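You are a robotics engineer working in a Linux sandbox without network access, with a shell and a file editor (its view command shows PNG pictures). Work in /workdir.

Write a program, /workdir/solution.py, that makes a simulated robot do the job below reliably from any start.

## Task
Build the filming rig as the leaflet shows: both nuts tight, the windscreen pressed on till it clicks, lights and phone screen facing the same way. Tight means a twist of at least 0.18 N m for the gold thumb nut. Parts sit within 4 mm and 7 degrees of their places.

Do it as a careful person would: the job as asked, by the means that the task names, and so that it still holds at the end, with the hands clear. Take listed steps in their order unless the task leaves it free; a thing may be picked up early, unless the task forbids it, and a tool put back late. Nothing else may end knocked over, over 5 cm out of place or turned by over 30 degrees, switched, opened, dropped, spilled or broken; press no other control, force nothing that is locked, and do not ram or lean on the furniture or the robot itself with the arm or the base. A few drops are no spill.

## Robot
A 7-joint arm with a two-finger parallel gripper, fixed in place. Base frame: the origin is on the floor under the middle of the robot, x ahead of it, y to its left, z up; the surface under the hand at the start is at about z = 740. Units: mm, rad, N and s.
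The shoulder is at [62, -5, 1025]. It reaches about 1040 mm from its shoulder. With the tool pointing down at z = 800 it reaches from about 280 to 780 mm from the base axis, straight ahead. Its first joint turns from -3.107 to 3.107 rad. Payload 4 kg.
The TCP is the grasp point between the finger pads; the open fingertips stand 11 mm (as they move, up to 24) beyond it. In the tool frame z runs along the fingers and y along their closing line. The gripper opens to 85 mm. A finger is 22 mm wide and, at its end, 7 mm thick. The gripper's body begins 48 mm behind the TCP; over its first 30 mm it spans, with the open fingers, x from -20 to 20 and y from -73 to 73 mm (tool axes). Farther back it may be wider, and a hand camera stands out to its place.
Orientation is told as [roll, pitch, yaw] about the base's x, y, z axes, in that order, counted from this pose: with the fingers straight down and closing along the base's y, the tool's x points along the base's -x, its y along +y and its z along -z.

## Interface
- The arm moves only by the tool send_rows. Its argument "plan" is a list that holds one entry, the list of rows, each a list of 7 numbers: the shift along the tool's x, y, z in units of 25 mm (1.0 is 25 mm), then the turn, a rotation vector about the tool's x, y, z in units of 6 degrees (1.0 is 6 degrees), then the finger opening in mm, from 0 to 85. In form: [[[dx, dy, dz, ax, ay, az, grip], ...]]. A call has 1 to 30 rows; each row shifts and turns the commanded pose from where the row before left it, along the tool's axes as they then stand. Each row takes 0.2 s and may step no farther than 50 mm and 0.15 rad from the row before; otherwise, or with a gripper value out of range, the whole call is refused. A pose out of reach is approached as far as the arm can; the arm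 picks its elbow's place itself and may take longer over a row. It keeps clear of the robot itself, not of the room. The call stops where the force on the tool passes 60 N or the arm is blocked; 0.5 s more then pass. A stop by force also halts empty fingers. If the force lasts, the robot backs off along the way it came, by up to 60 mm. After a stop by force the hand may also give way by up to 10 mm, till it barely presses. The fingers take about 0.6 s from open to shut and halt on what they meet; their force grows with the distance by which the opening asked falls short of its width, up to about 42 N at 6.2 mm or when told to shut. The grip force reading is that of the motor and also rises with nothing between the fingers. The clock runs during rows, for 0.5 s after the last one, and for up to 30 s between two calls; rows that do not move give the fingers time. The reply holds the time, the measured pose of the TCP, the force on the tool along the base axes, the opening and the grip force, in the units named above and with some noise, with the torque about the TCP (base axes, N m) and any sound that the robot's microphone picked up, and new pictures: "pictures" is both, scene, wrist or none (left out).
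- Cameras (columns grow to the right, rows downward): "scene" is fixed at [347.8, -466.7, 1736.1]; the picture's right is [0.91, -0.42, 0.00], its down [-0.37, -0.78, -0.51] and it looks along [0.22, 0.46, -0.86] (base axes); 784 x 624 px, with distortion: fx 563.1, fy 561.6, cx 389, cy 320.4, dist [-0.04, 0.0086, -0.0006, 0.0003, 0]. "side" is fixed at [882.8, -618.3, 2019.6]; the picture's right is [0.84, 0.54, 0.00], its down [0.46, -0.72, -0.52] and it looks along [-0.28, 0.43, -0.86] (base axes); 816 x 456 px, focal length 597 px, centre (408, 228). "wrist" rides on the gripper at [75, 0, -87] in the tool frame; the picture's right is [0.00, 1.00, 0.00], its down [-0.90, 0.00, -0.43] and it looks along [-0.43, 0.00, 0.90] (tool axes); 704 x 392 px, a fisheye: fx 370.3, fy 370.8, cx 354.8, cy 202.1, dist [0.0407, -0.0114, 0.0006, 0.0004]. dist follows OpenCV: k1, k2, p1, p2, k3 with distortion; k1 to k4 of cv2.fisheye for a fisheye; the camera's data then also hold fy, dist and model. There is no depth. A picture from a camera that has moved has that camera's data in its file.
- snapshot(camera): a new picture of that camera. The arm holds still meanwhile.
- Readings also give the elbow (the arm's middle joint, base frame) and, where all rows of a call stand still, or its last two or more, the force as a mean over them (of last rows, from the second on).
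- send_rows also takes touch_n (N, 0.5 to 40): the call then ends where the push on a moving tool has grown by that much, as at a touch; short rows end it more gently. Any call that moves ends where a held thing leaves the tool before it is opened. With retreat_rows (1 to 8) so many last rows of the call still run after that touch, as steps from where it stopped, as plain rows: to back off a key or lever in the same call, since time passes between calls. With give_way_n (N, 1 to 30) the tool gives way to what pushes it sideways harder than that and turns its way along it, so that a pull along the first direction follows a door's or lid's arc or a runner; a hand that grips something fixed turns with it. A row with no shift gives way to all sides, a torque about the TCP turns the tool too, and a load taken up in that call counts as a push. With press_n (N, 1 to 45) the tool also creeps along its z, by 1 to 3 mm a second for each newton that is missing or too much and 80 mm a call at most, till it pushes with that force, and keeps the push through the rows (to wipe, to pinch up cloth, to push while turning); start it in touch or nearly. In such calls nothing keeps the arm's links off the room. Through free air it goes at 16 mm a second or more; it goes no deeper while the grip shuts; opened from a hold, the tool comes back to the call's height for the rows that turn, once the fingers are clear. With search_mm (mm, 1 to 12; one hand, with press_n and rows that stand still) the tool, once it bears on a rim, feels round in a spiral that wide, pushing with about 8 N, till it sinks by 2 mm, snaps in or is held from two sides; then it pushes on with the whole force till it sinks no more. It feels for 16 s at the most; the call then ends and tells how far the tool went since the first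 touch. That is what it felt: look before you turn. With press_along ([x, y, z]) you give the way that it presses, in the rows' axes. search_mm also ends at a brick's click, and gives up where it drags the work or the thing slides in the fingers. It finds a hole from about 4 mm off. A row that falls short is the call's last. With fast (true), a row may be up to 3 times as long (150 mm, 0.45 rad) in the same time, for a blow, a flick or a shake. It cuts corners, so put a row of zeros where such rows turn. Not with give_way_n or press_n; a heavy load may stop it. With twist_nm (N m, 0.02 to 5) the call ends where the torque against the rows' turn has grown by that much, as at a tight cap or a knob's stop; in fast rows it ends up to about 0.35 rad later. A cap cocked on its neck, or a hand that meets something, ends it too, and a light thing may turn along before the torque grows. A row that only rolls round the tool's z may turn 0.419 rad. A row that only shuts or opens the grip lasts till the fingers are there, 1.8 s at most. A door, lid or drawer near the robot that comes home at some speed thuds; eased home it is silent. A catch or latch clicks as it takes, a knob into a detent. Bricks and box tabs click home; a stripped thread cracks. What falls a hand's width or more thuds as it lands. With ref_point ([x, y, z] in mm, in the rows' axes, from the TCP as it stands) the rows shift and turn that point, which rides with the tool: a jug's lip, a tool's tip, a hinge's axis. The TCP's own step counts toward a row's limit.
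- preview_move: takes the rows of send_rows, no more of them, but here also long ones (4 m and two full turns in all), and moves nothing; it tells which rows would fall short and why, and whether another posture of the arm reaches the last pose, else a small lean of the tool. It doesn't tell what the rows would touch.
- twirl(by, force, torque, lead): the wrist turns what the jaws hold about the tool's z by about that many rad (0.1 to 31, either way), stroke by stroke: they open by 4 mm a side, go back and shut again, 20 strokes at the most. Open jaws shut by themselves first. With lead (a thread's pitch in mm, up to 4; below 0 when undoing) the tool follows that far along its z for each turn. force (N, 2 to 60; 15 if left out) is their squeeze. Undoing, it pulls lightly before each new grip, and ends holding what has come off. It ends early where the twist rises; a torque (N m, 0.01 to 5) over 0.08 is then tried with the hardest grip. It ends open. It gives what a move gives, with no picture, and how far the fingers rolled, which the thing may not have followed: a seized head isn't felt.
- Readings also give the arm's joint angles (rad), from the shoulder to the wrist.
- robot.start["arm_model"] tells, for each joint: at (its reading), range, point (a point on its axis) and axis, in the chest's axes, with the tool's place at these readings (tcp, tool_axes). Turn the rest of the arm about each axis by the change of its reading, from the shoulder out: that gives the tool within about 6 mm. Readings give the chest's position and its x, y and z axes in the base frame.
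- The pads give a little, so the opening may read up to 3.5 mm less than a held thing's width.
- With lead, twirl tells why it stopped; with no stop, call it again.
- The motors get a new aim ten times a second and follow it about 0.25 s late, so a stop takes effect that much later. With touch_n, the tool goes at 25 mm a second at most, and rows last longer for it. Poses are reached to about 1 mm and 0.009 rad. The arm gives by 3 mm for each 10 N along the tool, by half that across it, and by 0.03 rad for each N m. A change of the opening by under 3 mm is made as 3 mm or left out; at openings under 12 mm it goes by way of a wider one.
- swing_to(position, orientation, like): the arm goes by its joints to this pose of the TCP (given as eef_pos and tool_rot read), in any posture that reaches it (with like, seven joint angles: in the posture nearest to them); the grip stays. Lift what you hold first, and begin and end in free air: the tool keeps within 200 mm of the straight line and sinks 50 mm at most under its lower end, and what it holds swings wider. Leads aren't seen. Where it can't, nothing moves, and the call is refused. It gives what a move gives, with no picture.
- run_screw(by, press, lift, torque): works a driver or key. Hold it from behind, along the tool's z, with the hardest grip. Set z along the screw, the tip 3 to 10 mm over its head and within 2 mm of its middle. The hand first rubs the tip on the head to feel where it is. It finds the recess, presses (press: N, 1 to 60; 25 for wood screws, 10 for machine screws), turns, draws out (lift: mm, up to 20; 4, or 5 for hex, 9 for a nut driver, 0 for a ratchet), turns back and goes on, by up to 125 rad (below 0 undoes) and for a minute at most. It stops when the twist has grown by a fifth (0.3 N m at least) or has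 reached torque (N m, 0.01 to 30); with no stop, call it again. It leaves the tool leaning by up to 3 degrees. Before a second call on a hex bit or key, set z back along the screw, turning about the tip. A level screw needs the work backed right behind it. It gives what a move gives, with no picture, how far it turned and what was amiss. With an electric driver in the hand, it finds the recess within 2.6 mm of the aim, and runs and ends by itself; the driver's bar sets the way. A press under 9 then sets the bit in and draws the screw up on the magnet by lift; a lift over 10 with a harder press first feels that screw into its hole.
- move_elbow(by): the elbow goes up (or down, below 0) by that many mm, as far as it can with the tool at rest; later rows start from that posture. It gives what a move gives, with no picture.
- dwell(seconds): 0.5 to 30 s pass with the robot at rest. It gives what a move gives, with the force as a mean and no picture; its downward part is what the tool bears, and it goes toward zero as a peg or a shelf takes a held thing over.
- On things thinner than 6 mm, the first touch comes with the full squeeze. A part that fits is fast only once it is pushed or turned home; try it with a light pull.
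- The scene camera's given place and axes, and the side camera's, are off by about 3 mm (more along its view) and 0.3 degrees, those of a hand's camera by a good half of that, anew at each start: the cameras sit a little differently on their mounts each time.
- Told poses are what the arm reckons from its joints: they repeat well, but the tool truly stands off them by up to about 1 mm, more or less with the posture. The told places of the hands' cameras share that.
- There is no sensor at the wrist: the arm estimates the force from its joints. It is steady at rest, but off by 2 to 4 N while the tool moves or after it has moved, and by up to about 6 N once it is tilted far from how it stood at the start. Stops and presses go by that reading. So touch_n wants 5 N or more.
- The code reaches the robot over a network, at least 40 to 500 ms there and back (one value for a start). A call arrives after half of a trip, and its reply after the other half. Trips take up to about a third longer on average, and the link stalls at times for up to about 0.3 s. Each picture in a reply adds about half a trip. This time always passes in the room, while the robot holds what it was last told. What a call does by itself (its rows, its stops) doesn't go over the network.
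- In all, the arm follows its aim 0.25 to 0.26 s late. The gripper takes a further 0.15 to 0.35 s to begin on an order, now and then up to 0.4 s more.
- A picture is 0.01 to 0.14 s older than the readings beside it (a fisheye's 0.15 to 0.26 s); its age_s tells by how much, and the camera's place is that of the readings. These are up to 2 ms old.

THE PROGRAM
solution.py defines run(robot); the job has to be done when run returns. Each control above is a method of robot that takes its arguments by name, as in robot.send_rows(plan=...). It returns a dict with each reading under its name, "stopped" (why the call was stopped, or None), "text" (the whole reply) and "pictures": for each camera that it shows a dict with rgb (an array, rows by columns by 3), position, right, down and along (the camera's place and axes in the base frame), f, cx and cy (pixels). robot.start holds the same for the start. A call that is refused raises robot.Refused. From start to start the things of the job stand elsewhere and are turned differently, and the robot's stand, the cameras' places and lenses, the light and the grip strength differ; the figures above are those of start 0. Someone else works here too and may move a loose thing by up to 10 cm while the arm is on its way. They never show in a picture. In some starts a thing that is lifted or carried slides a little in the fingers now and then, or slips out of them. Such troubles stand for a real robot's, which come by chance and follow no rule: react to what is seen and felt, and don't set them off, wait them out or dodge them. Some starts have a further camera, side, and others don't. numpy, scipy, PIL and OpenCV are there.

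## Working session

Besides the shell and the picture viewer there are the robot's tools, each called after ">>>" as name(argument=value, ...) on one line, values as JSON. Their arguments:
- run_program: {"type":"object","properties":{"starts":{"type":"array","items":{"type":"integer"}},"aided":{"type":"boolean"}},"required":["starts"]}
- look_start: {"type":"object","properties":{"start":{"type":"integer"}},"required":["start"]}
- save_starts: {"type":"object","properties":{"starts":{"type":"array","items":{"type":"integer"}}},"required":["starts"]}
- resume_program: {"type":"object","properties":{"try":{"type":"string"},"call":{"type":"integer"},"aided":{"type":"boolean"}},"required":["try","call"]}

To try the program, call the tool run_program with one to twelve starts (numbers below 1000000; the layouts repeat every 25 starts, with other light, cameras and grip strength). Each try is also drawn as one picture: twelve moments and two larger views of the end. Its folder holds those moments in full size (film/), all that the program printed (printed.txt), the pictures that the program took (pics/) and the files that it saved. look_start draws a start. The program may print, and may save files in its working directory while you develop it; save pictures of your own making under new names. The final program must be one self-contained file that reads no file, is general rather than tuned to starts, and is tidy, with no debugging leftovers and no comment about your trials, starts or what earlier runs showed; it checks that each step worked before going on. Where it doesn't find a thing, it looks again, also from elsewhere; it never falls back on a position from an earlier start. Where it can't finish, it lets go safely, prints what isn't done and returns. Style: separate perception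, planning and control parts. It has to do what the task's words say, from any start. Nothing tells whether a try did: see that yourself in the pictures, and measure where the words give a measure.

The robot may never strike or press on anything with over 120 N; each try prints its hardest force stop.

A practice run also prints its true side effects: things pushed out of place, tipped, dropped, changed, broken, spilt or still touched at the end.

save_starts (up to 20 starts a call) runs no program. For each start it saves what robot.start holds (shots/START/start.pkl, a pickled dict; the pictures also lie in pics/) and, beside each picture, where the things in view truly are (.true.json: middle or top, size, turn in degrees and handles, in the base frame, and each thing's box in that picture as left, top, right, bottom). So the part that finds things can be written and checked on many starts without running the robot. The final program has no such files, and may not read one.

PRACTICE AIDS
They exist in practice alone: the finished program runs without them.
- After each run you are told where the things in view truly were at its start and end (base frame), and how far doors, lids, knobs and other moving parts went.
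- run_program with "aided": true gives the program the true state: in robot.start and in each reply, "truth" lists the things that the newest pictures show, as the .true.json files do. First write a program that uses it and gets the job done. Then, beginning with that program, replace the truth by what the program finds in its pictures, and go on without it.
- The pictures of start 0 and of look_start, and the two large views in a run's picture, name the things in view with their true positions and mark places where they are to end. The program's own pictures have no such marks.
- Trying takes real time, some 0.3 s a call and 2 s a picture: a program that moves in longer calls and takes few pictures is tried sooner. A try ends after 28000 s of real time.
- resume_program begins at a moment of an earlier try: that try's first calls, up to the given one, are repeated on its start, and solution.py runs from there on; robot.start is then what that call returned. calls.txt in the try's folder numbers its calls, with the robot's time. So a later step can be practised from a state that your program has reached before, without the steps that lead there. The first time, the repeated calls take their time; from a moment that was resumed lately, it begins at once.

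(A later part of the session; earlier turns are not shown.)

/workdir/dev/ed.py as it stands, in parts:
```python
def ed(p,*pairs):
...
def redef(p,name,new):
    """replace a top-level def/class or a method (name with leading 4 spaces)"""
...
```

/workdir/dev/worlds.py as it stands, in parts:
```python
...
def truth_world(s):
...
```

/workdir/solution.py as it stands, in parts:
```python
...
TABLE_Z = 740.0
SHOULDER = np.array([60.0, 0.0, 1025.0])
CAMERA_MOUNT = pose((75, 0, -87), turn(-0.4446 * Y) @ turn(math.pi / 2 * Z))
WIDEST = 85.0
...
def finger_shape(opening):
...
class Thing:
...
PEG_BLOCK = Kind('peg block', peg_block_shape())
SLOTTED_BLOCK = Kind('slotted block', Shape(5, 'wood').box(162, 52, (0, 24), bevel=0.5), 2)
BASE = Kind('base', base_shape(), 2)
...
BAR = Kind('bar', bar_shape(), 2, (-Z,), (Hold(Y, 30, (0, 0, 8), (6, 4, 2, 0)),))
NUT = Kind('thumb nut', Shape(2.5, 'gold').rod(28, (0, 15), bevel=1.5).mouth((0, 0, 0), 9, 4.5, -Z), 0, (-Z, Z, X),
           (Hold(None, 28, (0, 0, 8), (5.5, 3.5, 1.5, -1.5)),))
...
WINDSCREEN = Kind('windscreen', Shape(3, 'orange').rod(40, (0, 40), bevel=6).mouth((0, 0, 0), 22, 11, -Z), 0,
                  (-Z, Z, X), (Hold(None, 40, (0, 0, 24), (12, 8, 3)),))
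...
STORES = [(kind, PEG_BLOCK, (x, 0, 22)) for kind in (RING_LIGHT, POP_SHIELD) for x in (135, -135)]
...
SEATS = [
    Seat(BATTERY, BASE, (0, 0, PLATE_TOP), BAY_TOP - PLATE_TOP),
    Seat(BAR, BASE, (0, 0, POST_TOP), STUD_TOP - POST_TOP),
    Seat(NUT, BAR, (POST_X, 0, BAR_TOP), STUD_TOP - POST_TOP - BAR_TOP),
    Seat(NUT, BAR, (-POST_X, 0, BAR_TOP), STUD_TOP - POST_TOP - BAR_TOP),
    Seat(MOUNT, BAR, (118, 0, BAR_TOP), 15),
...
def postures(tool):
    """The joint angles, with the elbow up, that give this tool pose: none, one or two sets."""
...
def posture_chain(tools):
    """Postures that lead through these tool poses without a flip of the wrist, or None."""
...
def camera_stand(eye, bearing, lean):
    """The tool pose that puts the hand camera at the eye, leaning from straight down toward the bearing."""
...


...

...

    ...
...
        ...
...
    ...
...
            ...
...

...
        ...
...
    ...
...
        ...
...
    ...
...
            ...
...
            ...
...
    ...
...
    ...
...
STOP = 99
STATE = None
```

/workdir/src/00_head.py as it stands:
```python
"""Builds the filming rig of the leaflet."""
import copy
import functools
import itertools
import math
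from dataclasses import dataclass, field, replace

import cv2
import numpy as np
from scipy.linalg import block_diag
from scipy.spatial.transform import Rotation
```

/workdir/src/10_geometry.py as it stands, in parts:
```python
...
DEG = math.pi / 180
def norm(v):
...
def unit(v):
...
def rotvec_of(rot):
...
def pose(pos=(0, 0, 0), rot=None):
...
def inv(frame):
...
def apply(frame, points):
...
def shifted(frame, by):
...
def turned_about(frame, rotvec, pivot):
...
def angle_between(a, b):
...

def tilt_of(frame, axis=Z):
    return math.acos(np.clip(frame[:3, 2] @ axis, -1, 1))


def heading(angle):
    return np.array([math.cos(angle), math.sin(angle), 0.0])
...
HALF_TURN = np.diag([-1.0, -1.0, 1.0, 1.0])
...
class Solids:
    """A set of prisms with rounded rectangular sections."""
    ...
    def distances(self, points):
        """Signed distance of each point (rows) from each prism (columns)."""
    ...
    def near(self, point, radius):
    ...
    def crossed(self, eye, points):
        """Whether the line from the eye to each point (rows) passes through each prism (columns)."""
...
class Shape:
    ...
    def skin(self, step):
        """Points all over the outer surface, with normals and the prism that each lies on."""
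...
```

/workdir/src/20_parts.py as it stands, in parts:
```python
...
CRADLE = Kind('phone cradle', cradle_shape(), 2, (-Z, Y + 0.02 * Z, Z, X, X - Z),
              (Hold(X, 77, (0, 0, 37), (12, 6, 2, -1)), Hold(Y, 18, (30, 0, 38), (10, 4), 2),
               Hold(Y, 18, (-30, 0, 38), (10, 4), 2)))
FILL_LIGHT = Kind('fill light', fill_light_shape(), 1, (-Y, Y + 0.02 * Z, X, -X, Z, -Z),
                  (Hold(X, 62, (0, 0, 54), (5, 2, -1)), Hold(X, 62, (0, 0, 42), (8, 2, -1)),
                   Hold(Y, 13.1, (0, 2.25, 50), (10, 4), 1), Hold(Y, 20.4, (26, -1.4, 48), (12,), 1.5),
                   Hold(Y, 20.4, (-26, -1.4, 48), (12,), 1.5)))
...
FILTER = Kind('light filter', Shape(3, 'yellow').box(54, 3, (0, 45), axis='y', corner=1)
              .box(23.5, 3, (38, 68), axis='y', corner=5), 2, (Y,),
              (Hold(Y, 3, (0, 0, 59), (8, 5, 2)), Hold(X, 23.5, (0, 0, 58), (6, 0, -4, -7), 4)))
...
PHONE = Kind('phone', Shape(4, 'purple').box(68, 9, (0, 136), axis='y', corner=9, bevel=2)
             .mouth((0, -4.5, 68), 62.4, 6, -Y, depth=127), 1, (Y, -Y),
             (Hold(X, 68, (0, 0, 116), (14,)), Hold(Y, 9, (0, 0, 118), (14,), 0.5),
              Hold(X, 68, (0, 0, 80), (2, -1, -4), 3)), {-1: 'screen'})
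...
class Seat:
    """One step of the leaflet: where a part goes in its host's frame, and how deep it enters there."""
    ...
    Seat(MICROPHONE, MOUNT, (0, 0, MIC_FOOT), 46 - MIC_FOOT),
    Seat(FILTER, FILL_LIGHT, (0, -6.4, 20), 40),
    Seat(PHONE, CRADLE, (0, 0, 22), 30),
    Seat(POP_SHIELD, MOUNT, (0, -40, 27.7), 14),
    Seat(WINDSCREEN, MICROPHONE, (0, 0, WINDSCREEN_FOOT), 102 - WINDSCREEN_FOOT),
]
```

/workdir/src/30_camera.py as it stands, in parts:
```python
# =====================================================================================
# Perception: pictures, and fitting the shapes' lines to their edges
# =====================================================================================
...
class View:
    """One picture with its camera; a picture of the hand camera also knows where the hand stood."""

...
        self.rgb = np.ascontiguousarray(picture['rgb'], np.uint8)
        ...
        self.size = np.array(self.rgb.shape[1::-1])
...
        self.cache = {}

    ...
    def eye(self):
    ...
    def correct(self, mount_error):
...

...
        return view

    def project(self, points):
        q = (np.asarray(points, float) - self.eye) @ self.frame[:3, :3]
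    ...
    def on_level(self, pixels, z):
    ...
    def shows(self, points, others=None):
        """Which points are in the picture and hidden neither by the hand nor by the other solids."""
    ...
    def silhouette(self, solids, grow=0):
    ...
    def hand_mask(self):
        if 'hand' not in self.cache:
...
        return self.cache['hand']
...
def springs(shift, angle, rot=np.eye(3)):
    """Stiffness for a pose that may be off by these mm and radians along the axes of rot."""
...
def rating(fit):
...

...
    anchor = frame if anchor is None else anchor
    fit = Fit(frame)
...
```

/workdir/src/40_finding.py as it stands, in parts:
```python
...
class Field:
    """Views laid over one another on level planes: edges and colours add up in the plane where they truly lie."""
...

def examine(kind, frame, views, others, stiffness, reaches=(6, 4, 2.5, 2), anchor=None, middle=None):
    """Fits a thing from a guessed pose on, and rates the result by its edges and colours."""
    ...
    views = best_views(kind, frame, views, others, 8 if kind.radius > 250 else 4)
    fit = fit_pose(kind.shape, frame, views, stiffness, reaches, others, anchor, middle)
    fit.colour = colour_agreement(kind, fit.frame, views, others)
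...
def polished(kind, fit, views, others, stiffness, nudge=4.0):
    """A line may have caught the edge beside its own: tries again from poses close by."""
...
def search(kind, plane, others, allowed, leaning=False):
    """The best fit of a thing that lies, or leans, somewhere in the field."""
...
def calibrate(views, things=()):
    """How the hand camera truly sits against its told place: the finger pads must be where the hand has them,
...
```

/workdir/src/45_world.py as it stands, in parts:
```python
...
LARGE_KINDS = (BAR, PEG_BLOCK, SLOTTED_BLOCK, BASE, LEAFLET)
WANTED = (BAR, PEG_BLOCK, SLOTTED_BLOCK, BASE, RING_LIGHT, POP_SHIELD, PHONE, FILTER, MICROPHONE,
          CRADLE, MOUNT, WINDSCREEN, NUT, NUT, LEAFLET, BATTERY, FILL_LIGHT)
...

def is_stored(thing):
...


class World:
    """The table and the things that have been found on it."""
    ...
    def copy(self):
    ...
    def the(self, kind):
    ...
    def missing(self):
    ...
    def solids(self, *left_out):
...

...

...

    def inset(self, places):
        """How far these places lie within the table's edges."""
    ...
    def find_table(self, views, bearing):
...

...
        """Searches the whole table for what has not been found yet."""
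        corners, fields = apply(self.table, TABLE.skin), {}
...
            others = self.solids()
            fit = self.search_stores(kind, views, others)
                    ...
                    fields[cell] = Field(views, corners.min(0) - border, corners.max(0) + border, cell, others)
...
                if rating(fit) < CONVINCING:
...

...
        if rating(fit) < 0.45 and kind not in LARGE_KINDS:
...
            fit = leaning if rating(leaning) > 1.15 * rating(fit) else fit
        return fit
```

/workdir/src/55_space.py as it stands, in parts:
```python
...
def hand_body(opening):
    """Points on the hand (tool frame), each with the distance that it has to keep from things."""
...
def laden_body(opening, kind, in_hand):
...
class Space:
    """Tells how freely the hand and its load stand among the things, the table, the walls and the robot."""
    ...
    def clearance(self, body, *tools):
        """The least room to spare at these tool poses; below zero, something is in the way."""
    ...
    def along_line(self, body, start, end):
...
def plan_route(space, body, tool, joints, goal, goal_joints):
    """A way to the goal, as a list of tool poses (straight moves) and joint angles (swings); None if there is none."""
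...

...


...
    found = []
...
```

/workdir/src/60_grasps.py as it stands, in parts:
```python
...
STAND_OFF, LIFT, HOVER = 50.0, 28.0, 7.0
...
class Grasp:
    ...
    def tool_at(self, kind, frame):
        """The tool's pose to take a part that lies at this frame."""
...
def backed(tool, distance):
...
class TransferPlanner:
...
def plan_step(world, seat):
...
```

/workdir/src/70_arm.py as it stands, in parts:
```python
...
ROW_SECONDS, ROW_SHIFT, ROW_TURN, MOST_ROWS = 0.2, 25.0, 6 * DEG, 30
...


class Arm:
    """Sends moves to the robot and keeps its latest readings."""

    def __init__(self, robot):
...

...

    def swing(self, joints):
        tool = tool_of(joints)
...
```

```bash
cd /workdir; python3 - <<'E'
exec(open('dev/ed.py').read())
ed('src/00_head.py','import functools','import copy\nimport functools')
ed('src/30_camera.py',
'''    def __init__(self, picture, tool=None, opening=None):''','''    def __init__(self, picture, tool=None, opening=None, load=None):''',
'''        self.tool, self.opening = tool, opening
''','''        self.tool, self.opening, self.load = tool, opening, load or Solids()
''',
'''    def project(self, points):''','''    def from_hand(self):
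        """The same picture with the tool frame as its world, and the hand's load not masked out."""
        view = copy.copy(self)
        view.frame, view.tool, view.load, view.cache = inv(self.tool) @ self.frame, np.eye(4), Solids(), {}
        return view

    def project(self, points):''',
'''            self.cache['hand'] = self.silhouette(finger_shape(self.opening).solids.moved(self.tool), 5)''',
'''            self.cache['hand'] = (self.silhouette(finger_shape(self.opening).solids.moved(self.tool), 5)
                                  | self.silhouette(self.load.moved(self.tool), 4))''',
'''def fit_pose(shape, frame, views, stiffness, reaches=(6, 4, 2.5, 2), others=None, anchor=None):
    """Moves a shape until its lines lie on the edges of the views; springs tie it to the anchor pose."""
    middle = shape.solids.centre.mean(0)
''','''def fit_pose(shape, frame, views, stiffness, reaches=(6, 4, 2.5, 2), others=None, anchor=None, middle=None):
    """Moves a shape until its lines lie on the edges of the views; springs tie its middle to the anchor pose."""
    middle = shape.solids.centre.mean(0) if middle is None else middle
''')
ed('src/40_finding.py',
'reaches=(6, 4, 2.5, 2), anchor=None):','reaches=(6, 4, 2.5, 2), anchor=None, middle=None):',
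'stiffness, reaches, others, anchor)','stiffness, reaches, others, anchor, middle)')
E
cat > src/47_closeup.py <<'E'

# =====================================================================================
# Perception: following things from close by
# =====================================================================================

RESTING = springs((5, 5, 0.15), (0.002, 0.002, 0.1))
STANDING = springs((5, 5, 0.15), (0.005, 0.005, 0.03))
HELD = springs((0.4, 0.15, 0.05), (0.002, 0.005, 0.004))
SLIPPING = springs((4, 0.2, 4), (0.01, 0.2, 0.01))
PRESENT = 0.3


def visible_share(thing, views, others):
    """How much of a thing the best of the views shows."""
    points = apply(thing.frame, thing.kind.skin[::max(1, len(thing.kind.skin) // 40)])
    others = others.near(thing.middle, thing.kind.radius + 150)
    return max(view.shows(points, others).mean() for view in views)


def refit(world, thing, views):
    """A new fit of a thing that should be about where it was."""
    stiffness = STANDING if thing.seat or is_stored(thing) else RESTING
    others = world.solids(thing)
    fit = examine(thing.kind, thing.frame, views, others, stiffness, (7, 4, 2.5, 2))
    if rating(fit) < 0.6:
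        fit = polished(thing.kind, fit, views, others, stiffness, 2.5)
    return fit


def search_near(world, thing, views, radius=130):
    """Searches round its last place for a thing that has been moved."""
    kind, others, last = thing.kind, world.solids(thing, *world.riders(thing)), thing.middle
    reach = radius + kind.radius + 15
    plane = Field(views, last - reach, last + reach, 4 if kind in LARGE_KINDS else 2, others)

    def allowed(places):
        return (norm(places - last[:2]) < radius) & (world.inset(places) > 0)

    return world.search_table(kind, plane, others, allowed)


def fit_load(kind, in_hand, view):
    """Where a held part sits in the tool frame, and whether it has slipped from where it was taken."""
    views, grip_point = [view.from_hand()], apply(inv(in_hand), 10 * Z)

    def fitted(start, stiffness, reaches):
        return examine(kind, start, views, Solids(), stiffness, reaches, start, grip_point)

    firm = fitted(in_hand, HELD, (5, 3, 2, 2))
    down = -view.tool[2, :3] * (1, 0, 1)
    starts = [in_hand]
    if rating(firm) < 0.6:
        starts = [shifted(turned_about(in_hand, angle * DEG * Y, 10 * Z), slide * down)
                  for angle in (0, 6, -6, 13, -13, 22, -22) for slide in (0, 4, 8)]
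    loose = max((fitted(start, SLIPPING, (9, 6, 4, 2.5, 2)) for start in starts), key=rating)
    slipped = rating(loose) > 1.15 * rating(firm) + 0.03
    return (loose if slipped else firm), slipped
E
python3 - <<'E'
exec(open('/workdir/dev/ed.py').read())
redef('src/60_grasps.py','is_stored','')
redef('src/60_grasps.py','tilt_of','')
ed('src/10_geometry.py','def heading(angle):','''def tilt_of(frame, axis=Z):
    return math.acos(np.clip(frame[:3, 2] @ axis, -1, 1))


def heading(angle):''')
ed('src/45_world.py','class World:','''def is_stored(thing):
    """Whether a part stands in one of the blocks."""
    return (not thing.seat and any(kind is thing.kind for kind, _, _ in STORES)
            and tilt_of(thing.frame) < 0.3 and thing.frame[2, 3] > TABLE_Z + 3)


class World:''',
'''    def inset(self, places):''','''    def riders(self, thing):
        """What goes along when this thing is moved."""
        direct = [t for t in self.things if (t.seat.host is thing.kind if t.seat else
                                             is_stored(t) and any(s[:2] == (t.kind, thing.kind) for s in STORES))]
        return direct + [t for rider in direct for t in self.riders(rider)]

    def move(self, thing, frame):
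        change = frame @ inv(thing.frame)
        for t in (thing, *self.riders(thing)):
            t.frame = change @ t.frame

    def inset(self, places):''',
"fit = self.search_table(kind, fields[cell], others)","fit = self.search_table(kind, fields[cell], others, lambda places: self.inset(places) > 0)")
redef('src/45_world.py','    search_table','''
    def search_table(self, kind, plane, others, allowed):
        fit = search(kind, plane, others, allowed)
        if rating(fit) < 0.45 and kind not in LARGE_KINDS:
            leaning = search(kind, plane, others, allowed, leaning=True)
            fit = leaning if rating(leaning) > 1.15 * rating(fit) else fit
        return fit
''')
E
cat > src/75_worker.py <<'E'

# =====================================================================================
# Control: looking, carrying, taking and setting down
# =====================================================================================

class Setback(Exception):
    """A step did not work; it may be tried again."""


@dataclass
class Load:
    thing: Thing
    grasp: Grasp
    in_hand: np.ndarray    # the part's pose in the tool frame


class Worker:
    """The arm with its camera, what it knows of the table, and what it holds."""

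    def __init__(self, robot):
        self.arm, self.world = Arm(robot), World()
        self.mount_error = np.eye(4)
        self.load = None

    def look(self):
        picture = self.arm.picture()
        held = self.load and self.load.thing.kind.shape.solids.moved(self.load.in_hand)
        view = View(picture, self.arm.tool, self.arm.opening, held)
        view.correct(self.mount_error)
        return view

    def body(self):
        if self.load:
            return laden_body(self.arm.opening, self.load.thing.kind, self.load.in_hand)
        return hand_body(round(min(self.arm.opening, WIDEST)))

    def space(self):
        return Space(self.world, self.load and self.load.thing)

    def travel(self, goal, like):
        """Takes the hand and its load through free space to the goal, in the posture nearest to `like`."""
        arm = self.arm
        joints = min(postures(goal), key=lambda q: np.abs(q - like).max(), default=like)
        route = plan_route(self.space(), self.body(), arm.tool, arm.joints, goal, joints)
        if route is None:
            raise Setback('there is no free way')
        for leg in route:
            if not (arm.swing(leg) if leg.ndim == 1 else arm.move(leg)):
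                raise Setback('the arm was stopped on its way')
            self.check_hold()
        if norm(arm.tool[:3, 3] - goal[:3, 3]) > 1.5 or angle_between(arm.tool, goal) > 0.02:
            arm.move(goal)

    def check_hold(self):
        if self.load and self.arm.opening < self.load.grasp.width * 0.85 - 1.5:
            self.load = None
            raise Setback('the part slipped out of the fingers')

    def first_survey(self, start):
        """Looks over the whole table, learns how the hand camera sits, and finds the things."""
        scene = View(start['pictures']['scene'])
        x, y, _ = scene.on_level(scene.middle[None], TABLE_Z)[0] - SHOULDER
        views = [self.look()]
        for joints, opening in zip(survey_stands(math.atan2(y, x)), itertools.chain((60, 30), itertools.repeat(WIDEST))):
            if self.arm.swing(joints):
                if opening != self.arm.asked:
                    self.arm.grip(opening)
                views.append(self.look())
        self.mount_error = calibrate(views)
        self.world.find_table(views, math.atan2(y, x))
        if self.world.table is None:
            raise Setback('the table was not found')
        self.world.find_missing(views, (BAR, PEG_BLOCK, SLOTTED_BLOCK))
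        self.mount_error = calibrate(views, self.world.things)
        self.world.find_missing(views)

    def follow(self, thing, views):
        """Finds a loose thing anew in close views; tells whether it was still about where it had been."""
        fit = refit(self.world, thing, views)
        if rating(fit) < 0.5 and not is_stored(thing):
            fit = max(fit, search_near(self.world, thing, views), key=rating)
        if rating(fit) < PRESENT:
            raise Setback(f'the {thing.kind.name} is not where it was')
        moved = norm(apply(fit.frame, thing.kind.middle) - thing.middle)
        turned = angle_between(fit.frame, thing.frame) if thing.kind.turns else 0
        thing.frame = fit.frame
        return moved < 5 and turned < 0.1

    def take(self, thing, transfer):
        """Takes a thing up; gives False if it has been moved, so that the transfer must be planned anew."""
        arm, grasp, views = self.arm, transfer.grasp, []
        arm.grip(grasp.opening)
        ready = backed(grasp.tool_at(thing.kind, thing.frame), STAND_OFF)
        for stand in vantages(self.space(), self.body(), ready, thing, self.world.solids(thing))[:1] + [ready]:
            self.travel(stand, transfer.pick_joints)
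            views.append(self.look())
            if not self.follow(thing, views):
                return False
        tool = grasp.tool_at(thing.kind, thing.frame)
        arm.move(backed(tool, STAND_OFF - 5))
        if not arm.move(tool, speed=60, touch_n=14):
            arm.move(ready)
            raise Setback(f'the fingers met something at the {thing.kind.name}')
        arm.move(tool)
        width = arm.grip(grasp.width - 3 if thing.kind is WINDSCREEN else 0)
        if abs(width - grasp.width) > 3.6:
            arm.grip(grasp.opening)
            arm.move(ready, speed=100)
            raise Setback(f'the fingers missed the {thing.kind.name}')
        self.load = Load(thing, grasp, inv(arm.tool) @ tool @ inv(grasp.hand))
        self.load.in_hand[1, 3] = inv(grasp.hand)[1, 3]
        arm.move_by(LIFT * Z, speed=50)
        self.check_hold()
        return True

    def look_at_seat(self, seat, views):
        """Looks at the held part and at the host that is to take it."""
        load, host = self.load, self.world.the(seat.host)
        views.append(self.look())
        fit, slipped = fit_load(load.thing.kind, load.in_hand, views[-1])
        if slipped:
            load.in_hand = fit.frame
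        load.thing.frame = shifted(load.thing.frame, 1e4 * Z)
        seen = refit(self.world, host, views)
        if rating(seen) > 0.2:
            self.world.move(host, seen.frame)
        return fit.frame

    def set_in(self, seat, transfer):
        """Brings the held part to its seat and pushes it home."""
        arm, load, host, views = self.arm, self.load, self.world.the(seat.host), []
        in_host = inv(host.frame) @ transfer.target
        hover = shifted(transfer.target @ inv(load.in_hand), (seat.entry + HOVER) * Z)
        for stand in vantages(self.space(), self.body(), hover, host, self.world.solids(host, load.thing))[:1] + [None]:
            hover = shifted(host.frame @ in_host @ inv(load.in_hand), (seat.entry + HOVER) * Z)
            self.travel(hover if stand is None else stand, transfer.place_joints)
            in_hand = self.look_at_seat(seat, views)
        home = host.frame @ in_host @ inv(in_hand)
        for _ in range(2):
            arm.move(shifted(home, (seat.entry + 2) * Z), speed=30, settle=2)
        free = arm.force
        arm.move(shifted(home, -3 * Z), speed=20, touch_n=10)
        short = arm.tool[2, 3] - home[2, 3]
        print(seat.kind.name, 'short', round(short, 1), arm.tool[:2, 3] - home[:2, 3], arm.force - free)
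        down = (-arm.tool[2, :3]).tolist()
        if seat.kind is NUT:
            for _ in range(4):
                arm.note(arm.robot.twirl(by=31, force=20, torque=0.3, lead=1.25))
                print(arm.reply['text'][:200], arm.tool[2, 3] - home[2, 3])
                if arm.reply['stopped']:
                    break
            arm.asked = arm.opening
        else:
            if short > seat.entry - 2:
                arm.send(arm.still_rows(3), press_n=15, search_mm=3, press_along=down)
                print('   search', arm.tool[:3, 3] - home[:3, 3], arm.force - free, arm.reply['stopped'])
            arm.send(arm.still_rows(8), press_n=25, press_along=down)
            print('   press', arm.tool[:3, 3] - home[:3, 3], arm.force - free, arm.reply['stopped'])
            arm.ease(free)
        load.thing.frame, load.thing.seat = host.frame @ in_host, seat
        self.let_go()

    def let_go(self):
        self.arm.grip(self.load.grasp.release)
        self.load = None
        self.arm.move(backed(self.arm.tool, STAND_OFF), speed=100)

    def lay_down(self, transfer):
        arm, load = self.arm, self.load
        self.travel(shifted(transfer.target @ inv(load.in_hand), 20 * Z), transfer.place_joints)
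        load.in_hand = fit_load(load.thing.kind, load.in_hand, self.look())[0].frame
        home = transfer.target @ inv(load.in_hand)
        arm.move(shifted(home, HOVER * Z), speed=60)
        arm.move(shifted(home, -0.5 * Z), speed=15, touch_n=8)
        load.thing.frame = transfer.target
        self.let_go()
E
cat > src/90_job.py <<'E'

# =====================================================================================
# The job
# =====================================================================================

def install(worker, seat):
    for _ in range(6):
        thing, transfer = plan_step(worker.world, seat)
        if not transfer:
            raise Setback('no grasp suits')
        if worker.take(thing, transfer):
            if transfer.final:
                worker.set_in(seat, transfer)
                worker.look()
                return
            worker.lay_down(transfer)


def prepare(worker, start):
    worker.first_survey(start)
    world = worker.world
    base = world.the(BASE)
    base.frame = min((base.frame, base.frame @ HALF_TURN), key=lambda frame: sum(rehearse(world, frame)))


def run(robot):
    worker = Worker(robot)
    prepare(worker, robot.start)
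    for seat in SEATS:
        if not any(thing.seat is seat for thing in worker.world.things):
            install(worker, seat)
E
python3 - <<'E'
exec(open('/workdir/dev/ed.py').read())
ed('src/45_world.py','def find_missing(self, views):','def find_missing(self, views, kinds=WANTED):',
'for kind in self.missing():\n','for kind in [kind for kind in self.missing() if kind in kinds]:\n')
open('/workdir/src/55_space.py','a').write('''

def survey_stands(bearing):
    """Postures from which the hand camera, taken together, sees all of a table that lies toward the bearing."""
    arcs = ((380, 1170, 5, (45, 15, -15, -45)), (615, 1220, 2, (-33, 0, 33)))
    tools = [camera_stand(SHOULDER * (1, 1, 0) + far * heading(bearing + a * DEG) + z * Z, bearing + a * DEG, lean * DEG)
             for far, z, lean, angles in arcs for a in angles]
    return [chain[0] for chain in (posture_chain([tool]) for tool in tools) if chain]


def vantages(space, body, tool, thing, others):
    """Poses a little above and beside the tool's from which the camera sees the thing, best first."""
    points = apply(thing.frame, thing.kind.skin[::max(1, len(thing.kind.skin) // 40)])
    sideways = unit(tool[:3, 1] * (1, 1, 0))
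    found = []
    for up, side in itertools.product((45, 80, 20), (45, -45, 20, -20)):
        stand = shifted(tool, up * Z + side * sideways)
        if posture_chain([stand, tool]) and space.clearance(body, stand) > 10:
            hidden = others.crossed(apply(stand, CAMERA_MOUNT[:3, 3]), points).any(1).mean()
            found.append((hidden + 0.02 * len(found) + 0.3 * (space.along_line(body, stand, tool) < 2), stand))
    return [stand for _, stand in sorted(found, key=lambda pair: pair[0])]
''')
ed('src/70_arm.py','''    def swing(self, joints):''','''    def ease(self, free_force):
        """Lets the arm give way to what pushes on it, so that it does not spring when the fingers open."""
        rot = self.tool[:3, :3]
        self.move_by(rot @ ((self.force - free_force) @ rot * GIVE), speed=30, settle=2)

    def swing(self, joints):''','''

class Arm:''','''GIVE = np.array([0.15, 0.15, 0.3])    # mm for each newton, along the tool's axes


class Arm:''')
E
cat > dev/rec.py <<'E'

# ---------------- dev: recording and resuming ----------------
import pickle, traceback, time as _time, base64
np.set_printoptions(precision=2, suppress=True, linewidth=170)
KINDS = {k.name: k for k in list(globals().values()) if isinstance(k, Kind)}
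DEV = dict(log=[], states={}, notes=[], worker=None)
def note(*a):
    DEV['notes'].append('[%d] ' % (len(DEV['log']) - 1) + ' '.join(str(round(x, 2)) if isinstance(x, float) else str(x) for x in a))
    if DEV.get('echo'): _print(DEV['notes'][-1])
_print = print
def print(*a): note(*a)
def state_of(w):
    return dict(table=w.world.table, mount=w.mount_error, things=[(t.kind.name, t.frame.copy(), SEATS.index(t.seat) if t.seat else None) for t in w.world.things])
def restore(w, s):
    w.world.table, w.mount_error = s['table'], s['mount']
    w.world.things = [Thing(KINDS[n], f, None if i is None else SEATS[i]) for n, f, i in s['things']]
def strip(r):
    return {**r, 'pictures': {k: {a: b for a, b in p.items() if a != 'rgb'} for k, p in (r.get('pictures') or {}).items()}}
class Recorder:
    def __init__(s, robot):
        s.robot, s.start, s.Refused = robot, robot.start, robot.Refused
        DEV['log'].append(('start', {}, strip(robot.start)))
    def __getattr__(s, name):
        def call(**k):
            try: r = getattr(s.robot, name)(**k)
            except s.Refused as e:
                DEV['log'].append((name, k, str(e))); note('REFUSED', name, e); raise
            DEV['log'].append((name, k, strip(r)))
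            if r.get('sound'): note('SOUND', r['sound'])
            return r
        return call
def hook(owner, name, after=None, before=None):
    d = globals(); f = d[name] if owner is None else getattr(owner, name)
    def g(*a, **k):
        if before: before(*a, **k)
        r = f(*a, **k)
        if after: after(r, *a, **k)
        return r
    if owner is None: d[name] = g
    else: setattr(owner, name, g)
def delta(a, b, p=(0, 0, 0)): return '%s %s' % (apply(b, p) - apply(a, p), rotvec_of(b[:3, :3] @ a[:3, :3].T) / DEG)
def brief(f): return '%.2f(%.2f/%.2f/%.0f)' % (rating(f), f.score, f.colour, f.amount)
hook(None, 'refit', lambda r, w, t, v: note('  refit', t.kind.name, brief(r), delta(t.frame, r.frame, t.kind.middle)))
hook(None, 'search_near', lambda r, w, t, *a: note('  NEAR', t.kind.name, brief(r), delta(t.frame, r.frame, t.kind.middle)))
hook(None, 'fit_load', lambda r, k, h, v: note('  load', brief(r[0]), 'SLIP' if r[1] else '', delta(h, r[0].frame)))
def _save(w, seat):
    DEV['worker'] = w; DEV['states'][SEATS.index(seat)] = (len(DEV['log']) - 1, state_of(w))
    if SEATS.index(seat) >= STOP: raise KeyboardInterrupt
    note('=== seat', SEATS.index(seat), seat.kind.name, 't', w.arm.reply['time'], 'cpu', _time.process_time())
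hook(None, 'install', before=_save)
hook(Worker, 'take', before=lambda w, t, x: note('take', t.kind.name, 'cost', float(x.cost), 'final', x.final, 'w', x.grasp.width, 'tilts', round(tilt_of(x.grasp.tool_at(t.kind, t.frame), -Z) / DEG), round(tilt_of(x.target @ x.grasp.hand, -Z) / DEG)))
_prepare = prepare
def prepare(w, start):
    if STATE: restore(w, pickle.loads(base64.b64decode(STATE)))
    else: _prepare(w, start)
_run = run
def run(robot):
    try: _run(Recorder(robot))
    except KeyboardInterrupt: pass
    except Exception: note(traceback.format_exc()[-900:])
    if DEV['worker']: DEV['states']['end'] = (len(DEV['log']) - 1, state_of(DEV['worker']))
    if not DEV.get('echo'):
        pickle.dump(dict(log=DEV['log'], states=DEV['states'], state0=STATE), open('log.pkl', 'wb'))
        open('notes.txt', 'w').write('\n'.join(DEV['notes']) + '\n')
        _print('\n'.join(DEV['notes'][-2:])[-400:])
E
cat > dev/build.sh <<'E'
#!/bin/bash
# usage: build.sh final | build.sh STOP [RUN SEAT]
cd /workdir
if [ "$1" = final ]; then cat src/*.py > solution.py; else
cat src/*.py dev/rec.py $EXTRA > solution.py
python3 - "$@" >> solution.py <<'P'
import sys,pickle,base64
print('STOP =',sys.argv[1]); s=None
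if len(sys.argv)>2:
    k=sys.argv[3]; n,s=pickle.load(open(f'runs/{sys.argv[2]}/log.pkl','rb'))['states'][k if k=='end' else int(k)]; s=base64.b64encode(pickle.dumps(s)); print('resume at own call',n,file=sys.stderr)
print('STATE =',s)
P
fi
python3 -m py_compile solution.py && wc -l solution.py
E
dev/build.sh 99; export OMP_NUM_THREADS=1 OPENBLAS_NUM_THREADS=1; seq 0 11 | xargs -P2 -n1 python3 dev/worlds.py | sort -n
```

```text
1868 solution.py
0 front   95  1.1  0.1  0.7  0.7  1.8  3.5  0.1  0.2  0.1  5.0  0.6  0.4  0.7 2s
0 front  -85  1.1  0.1  0.7  0.7  4.6   XX  0.1  0.5  0.1  4.9  0.5  0.4  1.0 10s
1 front  -11  0.5   XX  0.7  1.2  2.8   XX  0.1  0.1  4.8  5.6  1.0  0.4  0.3 4s
1 front  169  0.5   XX  0.7  1.2  5.0  6.0  0.1   XX  2.9  3.9   XX  0.4  0.3 7s
2 front    7  0.5   XX  0.7  0.6  0.5  2.7  0.1   XX  0.6  5.6  0.3   XX  0.3 2s
2 front -173  0.5   XX  0.6  0.7  0.5   XX  0.1  0.1  2.0   XX  0.1  5.8  0.3 4s
3 front   93  0.4  0.1  0.6  0.7  0.5   XX  0.2  0.1  0.1  5.0  1.1  0.4  1.0 13s
3 front  -87  0.4  0.1  0.6  0.7  0.6   XX  0.2  0.5  0.1  4.7  0.7  0.4  1.3 8s
4 front    0  0.7  0.1  0.7  0.9  1.2  6.3  0.0   XX  1.5  4.9  0.4   XX  1.0 5s
4 front -180  0.7  0.1  0.6  0.9  4.8   XX  0.0  0.4   XX   XX  0.4  0.9  1.3 4s
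5 front  -71  1.4   XX  0.6  0.7  0.6   XX  0.2  0.4   XX  4.8  0.0  0.4  0.3 4s
5 front  109  1.4   XX  0.7  0.6  1.2  7.1  0.2   XX   XX  5.7  0.1  0.4  0.3 8s
6 front  -57  1.6  0.5  0.7  2.5  0.8   XX  0.4  0.6  0.1   XX  0.1  0.4  0.8 6s
6 front  123  1.6  0.5  0.6  2.5  1.1  6.0  0.4  0.2  0.0  4.8  0.2  0.4  0.9 5s
7 front  -45  0.4  0.4  1.3  4.2  0.9  6.0  0.8  0.6  0.0  4.8  0.3  0.4  1.5 6s
7 front  135  0.4  0.4  1.3  4.2  0.8  6.0  0.8  0.1  0.0  4.9  0.2  0.4  1.6 6s
8 front   84  0.4  0.1  0.8  0.6  1.3  9.6  0.1  0.0  0.2  5.3  0.3  0.4  0.4 5s
8 front  -96  0.4  0.1  0.6  0.8  0.7  2.7  0.1  0.6  0.0  4.7  0.1  0.3  0.3 2s
9 front   -3  0.6  0.0  0.6  1.1  0.5  5.7  0.1  0.1  0.1  4.9  0.7  0.7  0.3 4s
9 front  177  0.6  0.0  0.6  1.1  0.5  7.7  0.1  0.1  0.1  3.9  0.5  0.4  0.3 4s
10 front  -59  0.4  0.1  0.7  0.7  0.4  6.1  0.1  0.5  0.0  4.7  0.3  0.4  0.5 4s
10 front  121  0.4  0.1  0.7  0.7  0.6  6.1  0.1  0.0  0.1  5.2  0.3  0.4  0.6 5s
11 front    0  0.6  1.3  0.6  3.8  0.6  4.1  0.0   XX  1.4  5.0  1.4  5.7  0.5 3s
11 front -180  0.6  1.3  0.6  3.8  0.5   XX  0.0  1.1  2.5  4.3  0.3  4.2  0.7 4s
```

```bash
cd /workdir; export OMP_NUM_THREADS=1 OPENBLAS_NUM_THREADS=1; cat > tmp/a.py <<'E'
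__name__='x'
exec(open('/workdir/dev/worlds.py').read())
W=truth_world(8); t=W.the(FILTER); P=TransferPlanner(W,t)
for c,q,gs in P.picks[:3]:
    for g in gs:
        tool=g.tool_at(FILTER,t.frame); b=hand_body(round(g.opening)); p=apply(tool,b[:,:3])
        out=[]
        for o in W.things:
            d=o.solids.distances(p).min(1)-b[:,3]
            if d.min()<5: out.append((o.kind.name,round(d.min(),1),b[d.argmin()]))
        print(round(c,2),g.opening,P.pick_cost(g),out)
E
python3 tmp/a.py | head -8
```

```text
0.0 19 inf [('phone', np.float64(-9.2), array([-15.  , -68.  , -58.  ,   6.54])), ('microphone', np.float64(-8.8), array([ -4.67,  42.3 , -20.95,   3.45]))]
0.0 19 inf [('phone', np.float64(-6.2), array([-15.  , -68.  , -58.  ,   6.54])), ('microphone', np.float64(-7.4), array([ -4.67,  40.74, -18.26,   3.23]))]
0.0 19 inf [('phone', np.float64(-3.2), array([-15.  , -68.  , -58.  ,   6.54])), ('microphone', np.float64(-5.7), array([ -4.67,  40.74, -18.26,   3.23]))]
0.0 11 inf [('phone', np.float64(-9.2), array([-15.  , -68.  , -58.  ,   6.55])), ('light filter', np.float64(2.7), array([-4.4 ,  5.5 ,  5.89,  1.58])), ('microphone', np.float64(-5.5), array([ -4.67,  38.3 , -20.9 ,   3.45]))]
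0.0 11 inf [('phone', np.float64(-6.2), array([-15.  , -68.  , -58.  ,   6.55])), ('light filter', np.float64(2.7), array([-4.4 ,  5.5 , 10.56,  1.27])), ('microphone', np.float64(-5.5), array([ -4.67,  38.3 , -20.9 ,   3.45]))]
0.0 11 inf [('phone', np.float64(-3.2), array([-15.  , -68.  , -58.  ,   6.55])), ('light filter', np.float64(3.0), array([-8.8 , -5.5 , 15.22,  1.  ])), ('microphone', np.float64(-3.9), array([ -4.67,  36.74, -18.21,   3.23]))]
0.01 19 inf [('phone', np.float64(-9.7), array([-15.  , -68.  , -58.  ,   6.54])), ('microphone', np.float64(-8.9), array([  4.67,  42.3 , -20.95,   3.45]))]
0.01 19 inf [('phone', np.float64(-8.9), array([-15.  , -68.  , -58.  ,   6.54])), ('microphone', np.float64(-8.4), array([  4.67,  40.74, -18.26,   3.23]))]
```

```bash
cd /workdir; export OMP_NUM_THREADS=1 OPENBLAS_NUM_THREADS=1; python3 - <<'E'
exec(open('/workdir/dev/ed.py').read())
ed('src/20_parts.py','''    Seat(FILTER, FILL_LIGHT, (0, -6.4, 20), 40),
    Seat(PHONE, CRADLE, (0, 0, 22), 30),
''','''    Seat(PHONE, CRADLE, (0, 0, 22), 30),
    Seat(FILTER, FILL_LIGHT, (0, -6.4, 20), 40),
''')
E
echo 0 8 | xargs -P2 -n1 python3 dev/worlds.py; dev/build.sh 99
```

```text
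8 front  -96  0.4  0.1  0.6  0.8  0.7  2.7  0.1  0.6  0.0  0.1  0.4  0.3  0.3 2s
0 front   95  1.1  0.1  0.7  0.7  1.8  3.5  0.1  0.2  0.1  0.6  0.6  0.4  0.7 2s
8 front   84  0.4  0.1  0.8  0.6  1.3  9.6  0.1  0.0  0.2  0.3  1.0  0.4  0.4 4s
0 front  -85  1.1  0.1  0.7  0.7  4.6   XX  0.1  0.5  0.1  0.5  0.6  0.4  1.0 9s
1868 solution.py
```

>>> run_program(starts=[8], aided=true)

```text
start 8: the program ran to its end; ended at 457 s after 159 calls; force stops 0; side effects: rig panel is still touched; picture: runs/011_start8/film.png
truly, at the start (base frame, mm): filming rig base middle [438.0, 49.0, 786.0], turned -6.0 degrees; white battery pack middle [562.0, 185.0, 752.0], turned 163.0 degrees; pink rig bar middle [665.0, 85.0, 748.0], turned -90.0 degrees; stand ring light middle [558.0, -391.0, 827.0], turned 174.0 degrees; blue phone cradle middle [743.0, -226.0, 773.0], turned 114.0 degrees; grey fill light middle [603.0, -11.0, 751.0], turned 176.0 degrees; red microphone mount middle [657.0, -186.0, 760.0], turned 9.0 degrees; black pop shield middle [585.0, -122.0, 806.0], turned 174.0 degrees; purple phone middle [538.0, 504.0, 814.0], turned 6.0 degrees; yellow light filter middle [545.0, 435.0, 780.0], turned 6.0 degrees; silver pencil microphone middle [549.0, 389.0, 797.0], turned 6.0 degrees; gold thumb nut middle [578.0, 280.0, 747.0], turned 96.0 degrees; gold thumb nut middle [455.0, -217.0, 747.0], turned -174.0 degrees; orange windscreen middle [333.0, 233.0, 760.0], turned 158.0 degrees; slotted block middle [544.0, 444.0, 752.0], turned 96.0 degrees
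truly, at the end (base frame, mm): filming rig base middle [422.0, 30.0, 786.0], turned -20.0 degrees; white battery pack middle [422.0, 30.0, 766.0], turned 160.0 degrees; pink rig bar middle [421.0, 31.0, 814.0], turned 160.0 degrees; stand ring light middle [558.0, -391.0, 827.0], turned 174.0 degrees; blue phone cradle middle [743.0, -226.0, 773.0], turned 114.0 degrees; grey fill light middle [943.0, 91.0, 1073.0], turned -124.0 degrees; red microphone mount middle [527.0, -25.0, 837.0], turned -20.0 degrees; black pop shield middle [585.0, -122.0, 806.0], turned 174.0 degrees; purple phone middle [538.0, 504.0, 814.0], turned 6.0 degrees; yellow light filter middle [545.0, 435.0, 780.0], turned 6.0 degrees; silver pencil microphone middle [549.0, 389.0, 797.0], turned 6.0 degrees; gold thumb nut middle [488.0, 6.0, 835.0], turned 0.0 degrees; gold thumb nut middle [356.0, 54.0, 835.0], turned 139.0 degrees; orange windscreen middle [333.0, 233.0, 760.0], turned 158.0 degrees; filming rig leaflet middle [840.0, 89.0, 873.0], turned -79.0 degrees
orker.set_in(seat, transfer)
    ~~~~~~~~~~~~~^^^^^^^^^^^^^^^^
  File "solution.py", line 1730, in set_in
    self.travel(hover if stand is None else stand, transfer.place_joints)
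    ~~~~~~~~~~~^^^^^^^^^^^^^^^^^^^^^^^^^^^^^^^^^^^^^^^^^^^^^^^^^^^^^^^^^^
  File "solution.py", line 1643, in travel
    raise Setback('the arm was stopped on its way')
<run_path>.Setback: the arm was stopped on its way
```

```bash
cd /workdir; cat runs/011_start8/notes.txt | cut -c1-220
```

```text
[11] REFUSED swing_to it found no way there; nothing moved
[17] === seat 0 battery t 38.6 cpu 28.58
[17] take battery cost 0.43 final True w 46 tilts 0 0
[21]   refit battery 0.89(0.97/1.00/69) [ 0.34 -0.39  0.  ] [ 0.    0.   -0.13]
[23]   refit battery 0.89(0.94/0.99/139) [-0.13  0.01 -0.03] [ 0.01 -0.01  0.06]
[32]   load 0.73(0.84/0.95/60)  [ 0.31 -0.13  0.02] [ 0.01  0.33 -0.09]
[32]   refit base 0.61(0.65/0.97/198) [-0.14 -0.2   0.01] [ 0.1  -0.04 -0.07]
[34]   load 0.69(0.84/0.90/60)  [ 0.31 -0.12  0.02] [ 0.01  0.32 -0.11]
[34]   refit base 0.64(0.66/0.98/330) [ 0.08 -0.19  0.04] [-0.01 -0.11 -0.03]
[37] battery short 3.5 [ 0.67 -0.1 ] [ 0.47 -0.02 -9.13]
[38]    search [ 1.27 -0.1   0.61] [ 0.91 -0.06  0.48] stopped in row 3: it sank and bears again, or is held from two sides; the commanded pose is now the measured one
[39]    press [ 1.27 -0.1   0.61] [-4.53 -1.25 15.22] None
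[43] === seat 1 bar t 131.4 cpu 29.14
[43] take bar cost 0.08 final True w 30 tilts 0 0
[49]   refit bar 0.81(0.84/1.00/154) [-0.32 -0.62  0.02] [ 0.01  0.02 -0.09]
[51]   refit bar 0.83(0.85/1.00/269) [-0.05  0.11  0.01] [ 0.02  0.01 -0.01]
[59]   load 0.66(0.73/1.00/58)  [-0.34  0.03 -0.01] [0.   0.16 0.07]
[59]   refit base 0.68(0.71/1.00/109) [ 0.14  0.06 -0.  ] [ 0.03 -0.01  0.14]
[61]   load 0.71(0.78/1.00/60)  [ 0.08  0.01 -0.01] [0.   0.13 0.02]
[61]   refit base 0.73(0.75/1.00/168) [-0.02 -0.11  0.08] [ 0.02 -0.02  0.01]
[64] bar short -0.2 [ 0.69 -0.01] [ 0.33 -0.02  6.23]
[65]    press [ 0.79 -0.01 -0.15] [-3.28 -0.88 22.98] None
[69] === seat 2 thumb nut t 185.9 cpu 29.62
[69] take thumb nut cost 0.65 final True w 28 tilts 0 0
[73]   refit thumb nut 0.72(0.86/0.96/46) [ 0.04  0.03 -0.02] [-0.  0. -0.]
[75]   refit thumb nut 0.73(0.83/0.95/94) [ 0.05 -0.17 -0.02] [-0.    0.01 -0.  ]
[83]   load 0.52(0.80/0.79/28)  [ 0.33 -0.05  0.  ] [0.01 0.06 0.  ]
[83]   refit bar 0.68(0.72/1.00/87) [0.46 0.16 0.03] [ 0.1  -0.22  0.2 ]
[85]   load 0.52(0.93/0.68/28) SLIP [ 0.56 -0.19  0.21] [ 0.24  3.89 -0.01]
[85]   refit bar 0.70(0.72/1.00/167) [-0.01  0.06 -0.04] [ 0.02  0.09 -0.19]
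[88] thumb nut short 7.1 [-0.46 -0.24] [-1.39  0.6  -0.3 ]
[89] time: 265.9
eef_pos: [509.3, 42.1, 867.0]
tool_rot: [0.026, -0.051, 2.608]
ft_force: [0.8, -0.5, 0.3]
mean force: [0.63, 0.44, 2.13]
ft_torque: [0.05, 0.22, 0.15]
grip_width: 0.0
grip_force: 14.8
join 10.42
[92] === seat 3 thumb nut t 270.9 cpu 30.52
[92] take thumb nut cost 0.79 final True w 28 tilts 0 0
[96]   refit thumb nut 0.68(0.78/0.99/46) [-0.37 -0.32 -0.01] [-0.01 -0.    0.  ]
[98]   refit thumb nut 0.68(0.74/0.99/93) [ 0.15 -0.18 -0.01] [-0.01 -0.01  0.  ]
[107]   load 0.64(0.93/0.82/30) SLIP [-0.75 -0.12  1.33] [ 0.14 -3.22  0.01]
[107]   refit bar 0.85(0.89/0.99/166) [ 0.24 -0.15  0.02] [0.13 0.12 0.07]
[109]   load 0.55(0.93/0.71/29)  [-0.03  0.   -0.  ] [-0. -0. -0.]
[109]   refit bar 0.82(0.86/0.97/317) [-0.05 -0.14  0.07] [0.1  0.11 0.04]
[112] thumb nut short 6.8 [-0.53  0.6 ] [-0.34 -0.11  0.25]
[113] time: 355.4
eef_pos: [367.3, 57.8, 867.3]
tool_rot: [-0.033, 0.037, 1.447]
ft_force: [1.5, 0.5, 0.1]
mean force: [2.19, 0.56, 1.17]
ft_torque: [-0.16, 0.44, -0.23]
grip_width: 0.0
grip_force: 13.7
joi 10.67
[116] === seat 4 microphone mount t 360.3 cpu 31.28
[116] take microphone mount cost 0.73 final True w 32 tilts 9 22
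[121]   refit microphone mount 0.69(0.73/0.99/146) [-0.49 -0.67 -0.01] [-0.01  0.01 -0.  ]
[123]   refit microphone mount 0.71(0.74/0.98/287) [ 0.1  -0.07  0.03] [-0.01  0.   -0.13]
[132]   load 0.60(0.66/0.96/93)  [-0.17  0.1   0.02] [-0.05 -0.08  0.09]
[132]   refit bar 0.81(0.84/0.99/251) [-0.24  0.15 -0.08] [-0.26 -0.1   0.04]
[134]   load 0.61(0.67/0.97/92)  [-0.17  0.06  0.04] [-0.04 -0.16  0.07]
[134]   refit bar 0.81(0.82/1.00/416) [-0.12 -0.11 -0.04] [-0.23 -0.02  0.01]
[137] microphone mount short -0.1 [-0.27 -0.1 ] [-2.76 -0.95  8.21]
[138]    press [ 1.43 -0.2  -2.54] [-4.87 -1.51 22.33] None
[142] === seat 5 fill light t 418.8 cpu 32.0
[142] take fill light cost 2.77 final True w 62 tilts 60 30
[149]   refit fill light 0.61(0.64/1.00/135) [-1.97 -0.75 -0.02] [ 0.02  0.01 -0.7 ]
[151]   refit fill light 0.54(0.56/1.00/189) [ 0.05  0.11 -0.04] [ 0.02  0.03 -0.05]
[159] REFUSED swing_to it found no way there; nothing moved
[159] Traceback (most recent call last):
  File "solution.py", line 1859, in run
    try: _run(Recorder(robot))
         ~~~~^^^^^^^^^^^^^^^^^
  File "solution.py", line 1801, in run
    install(worker, seat)
    ~~~~~~~^^^^^^^^^^^^^^
  File "solution.py", line 1837, in g
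    r = f(*a, **k)
  File "solution.py", line 1783, in install
    worker.set_in(seat, transfer)
    ~~~~~~~~~~~~~^^^^^^^^^^^^^^^^
  File "solution.py", line 1730, in set_in
    self.travel(hover if stand is None else stand, transfer.place_joints)
    ~~~~~~~~~~~^^^^^^^^^^^^^^^^^^^^^^^^^^^^^^^^^^^^^^^^^^^^^^^^^^^^^^^^^^
  File "solution.py", line 1643, in travel
    raise Setback('the arm was stopped on its way')
<run_path>.Setback: the arm was stopped on its way
```

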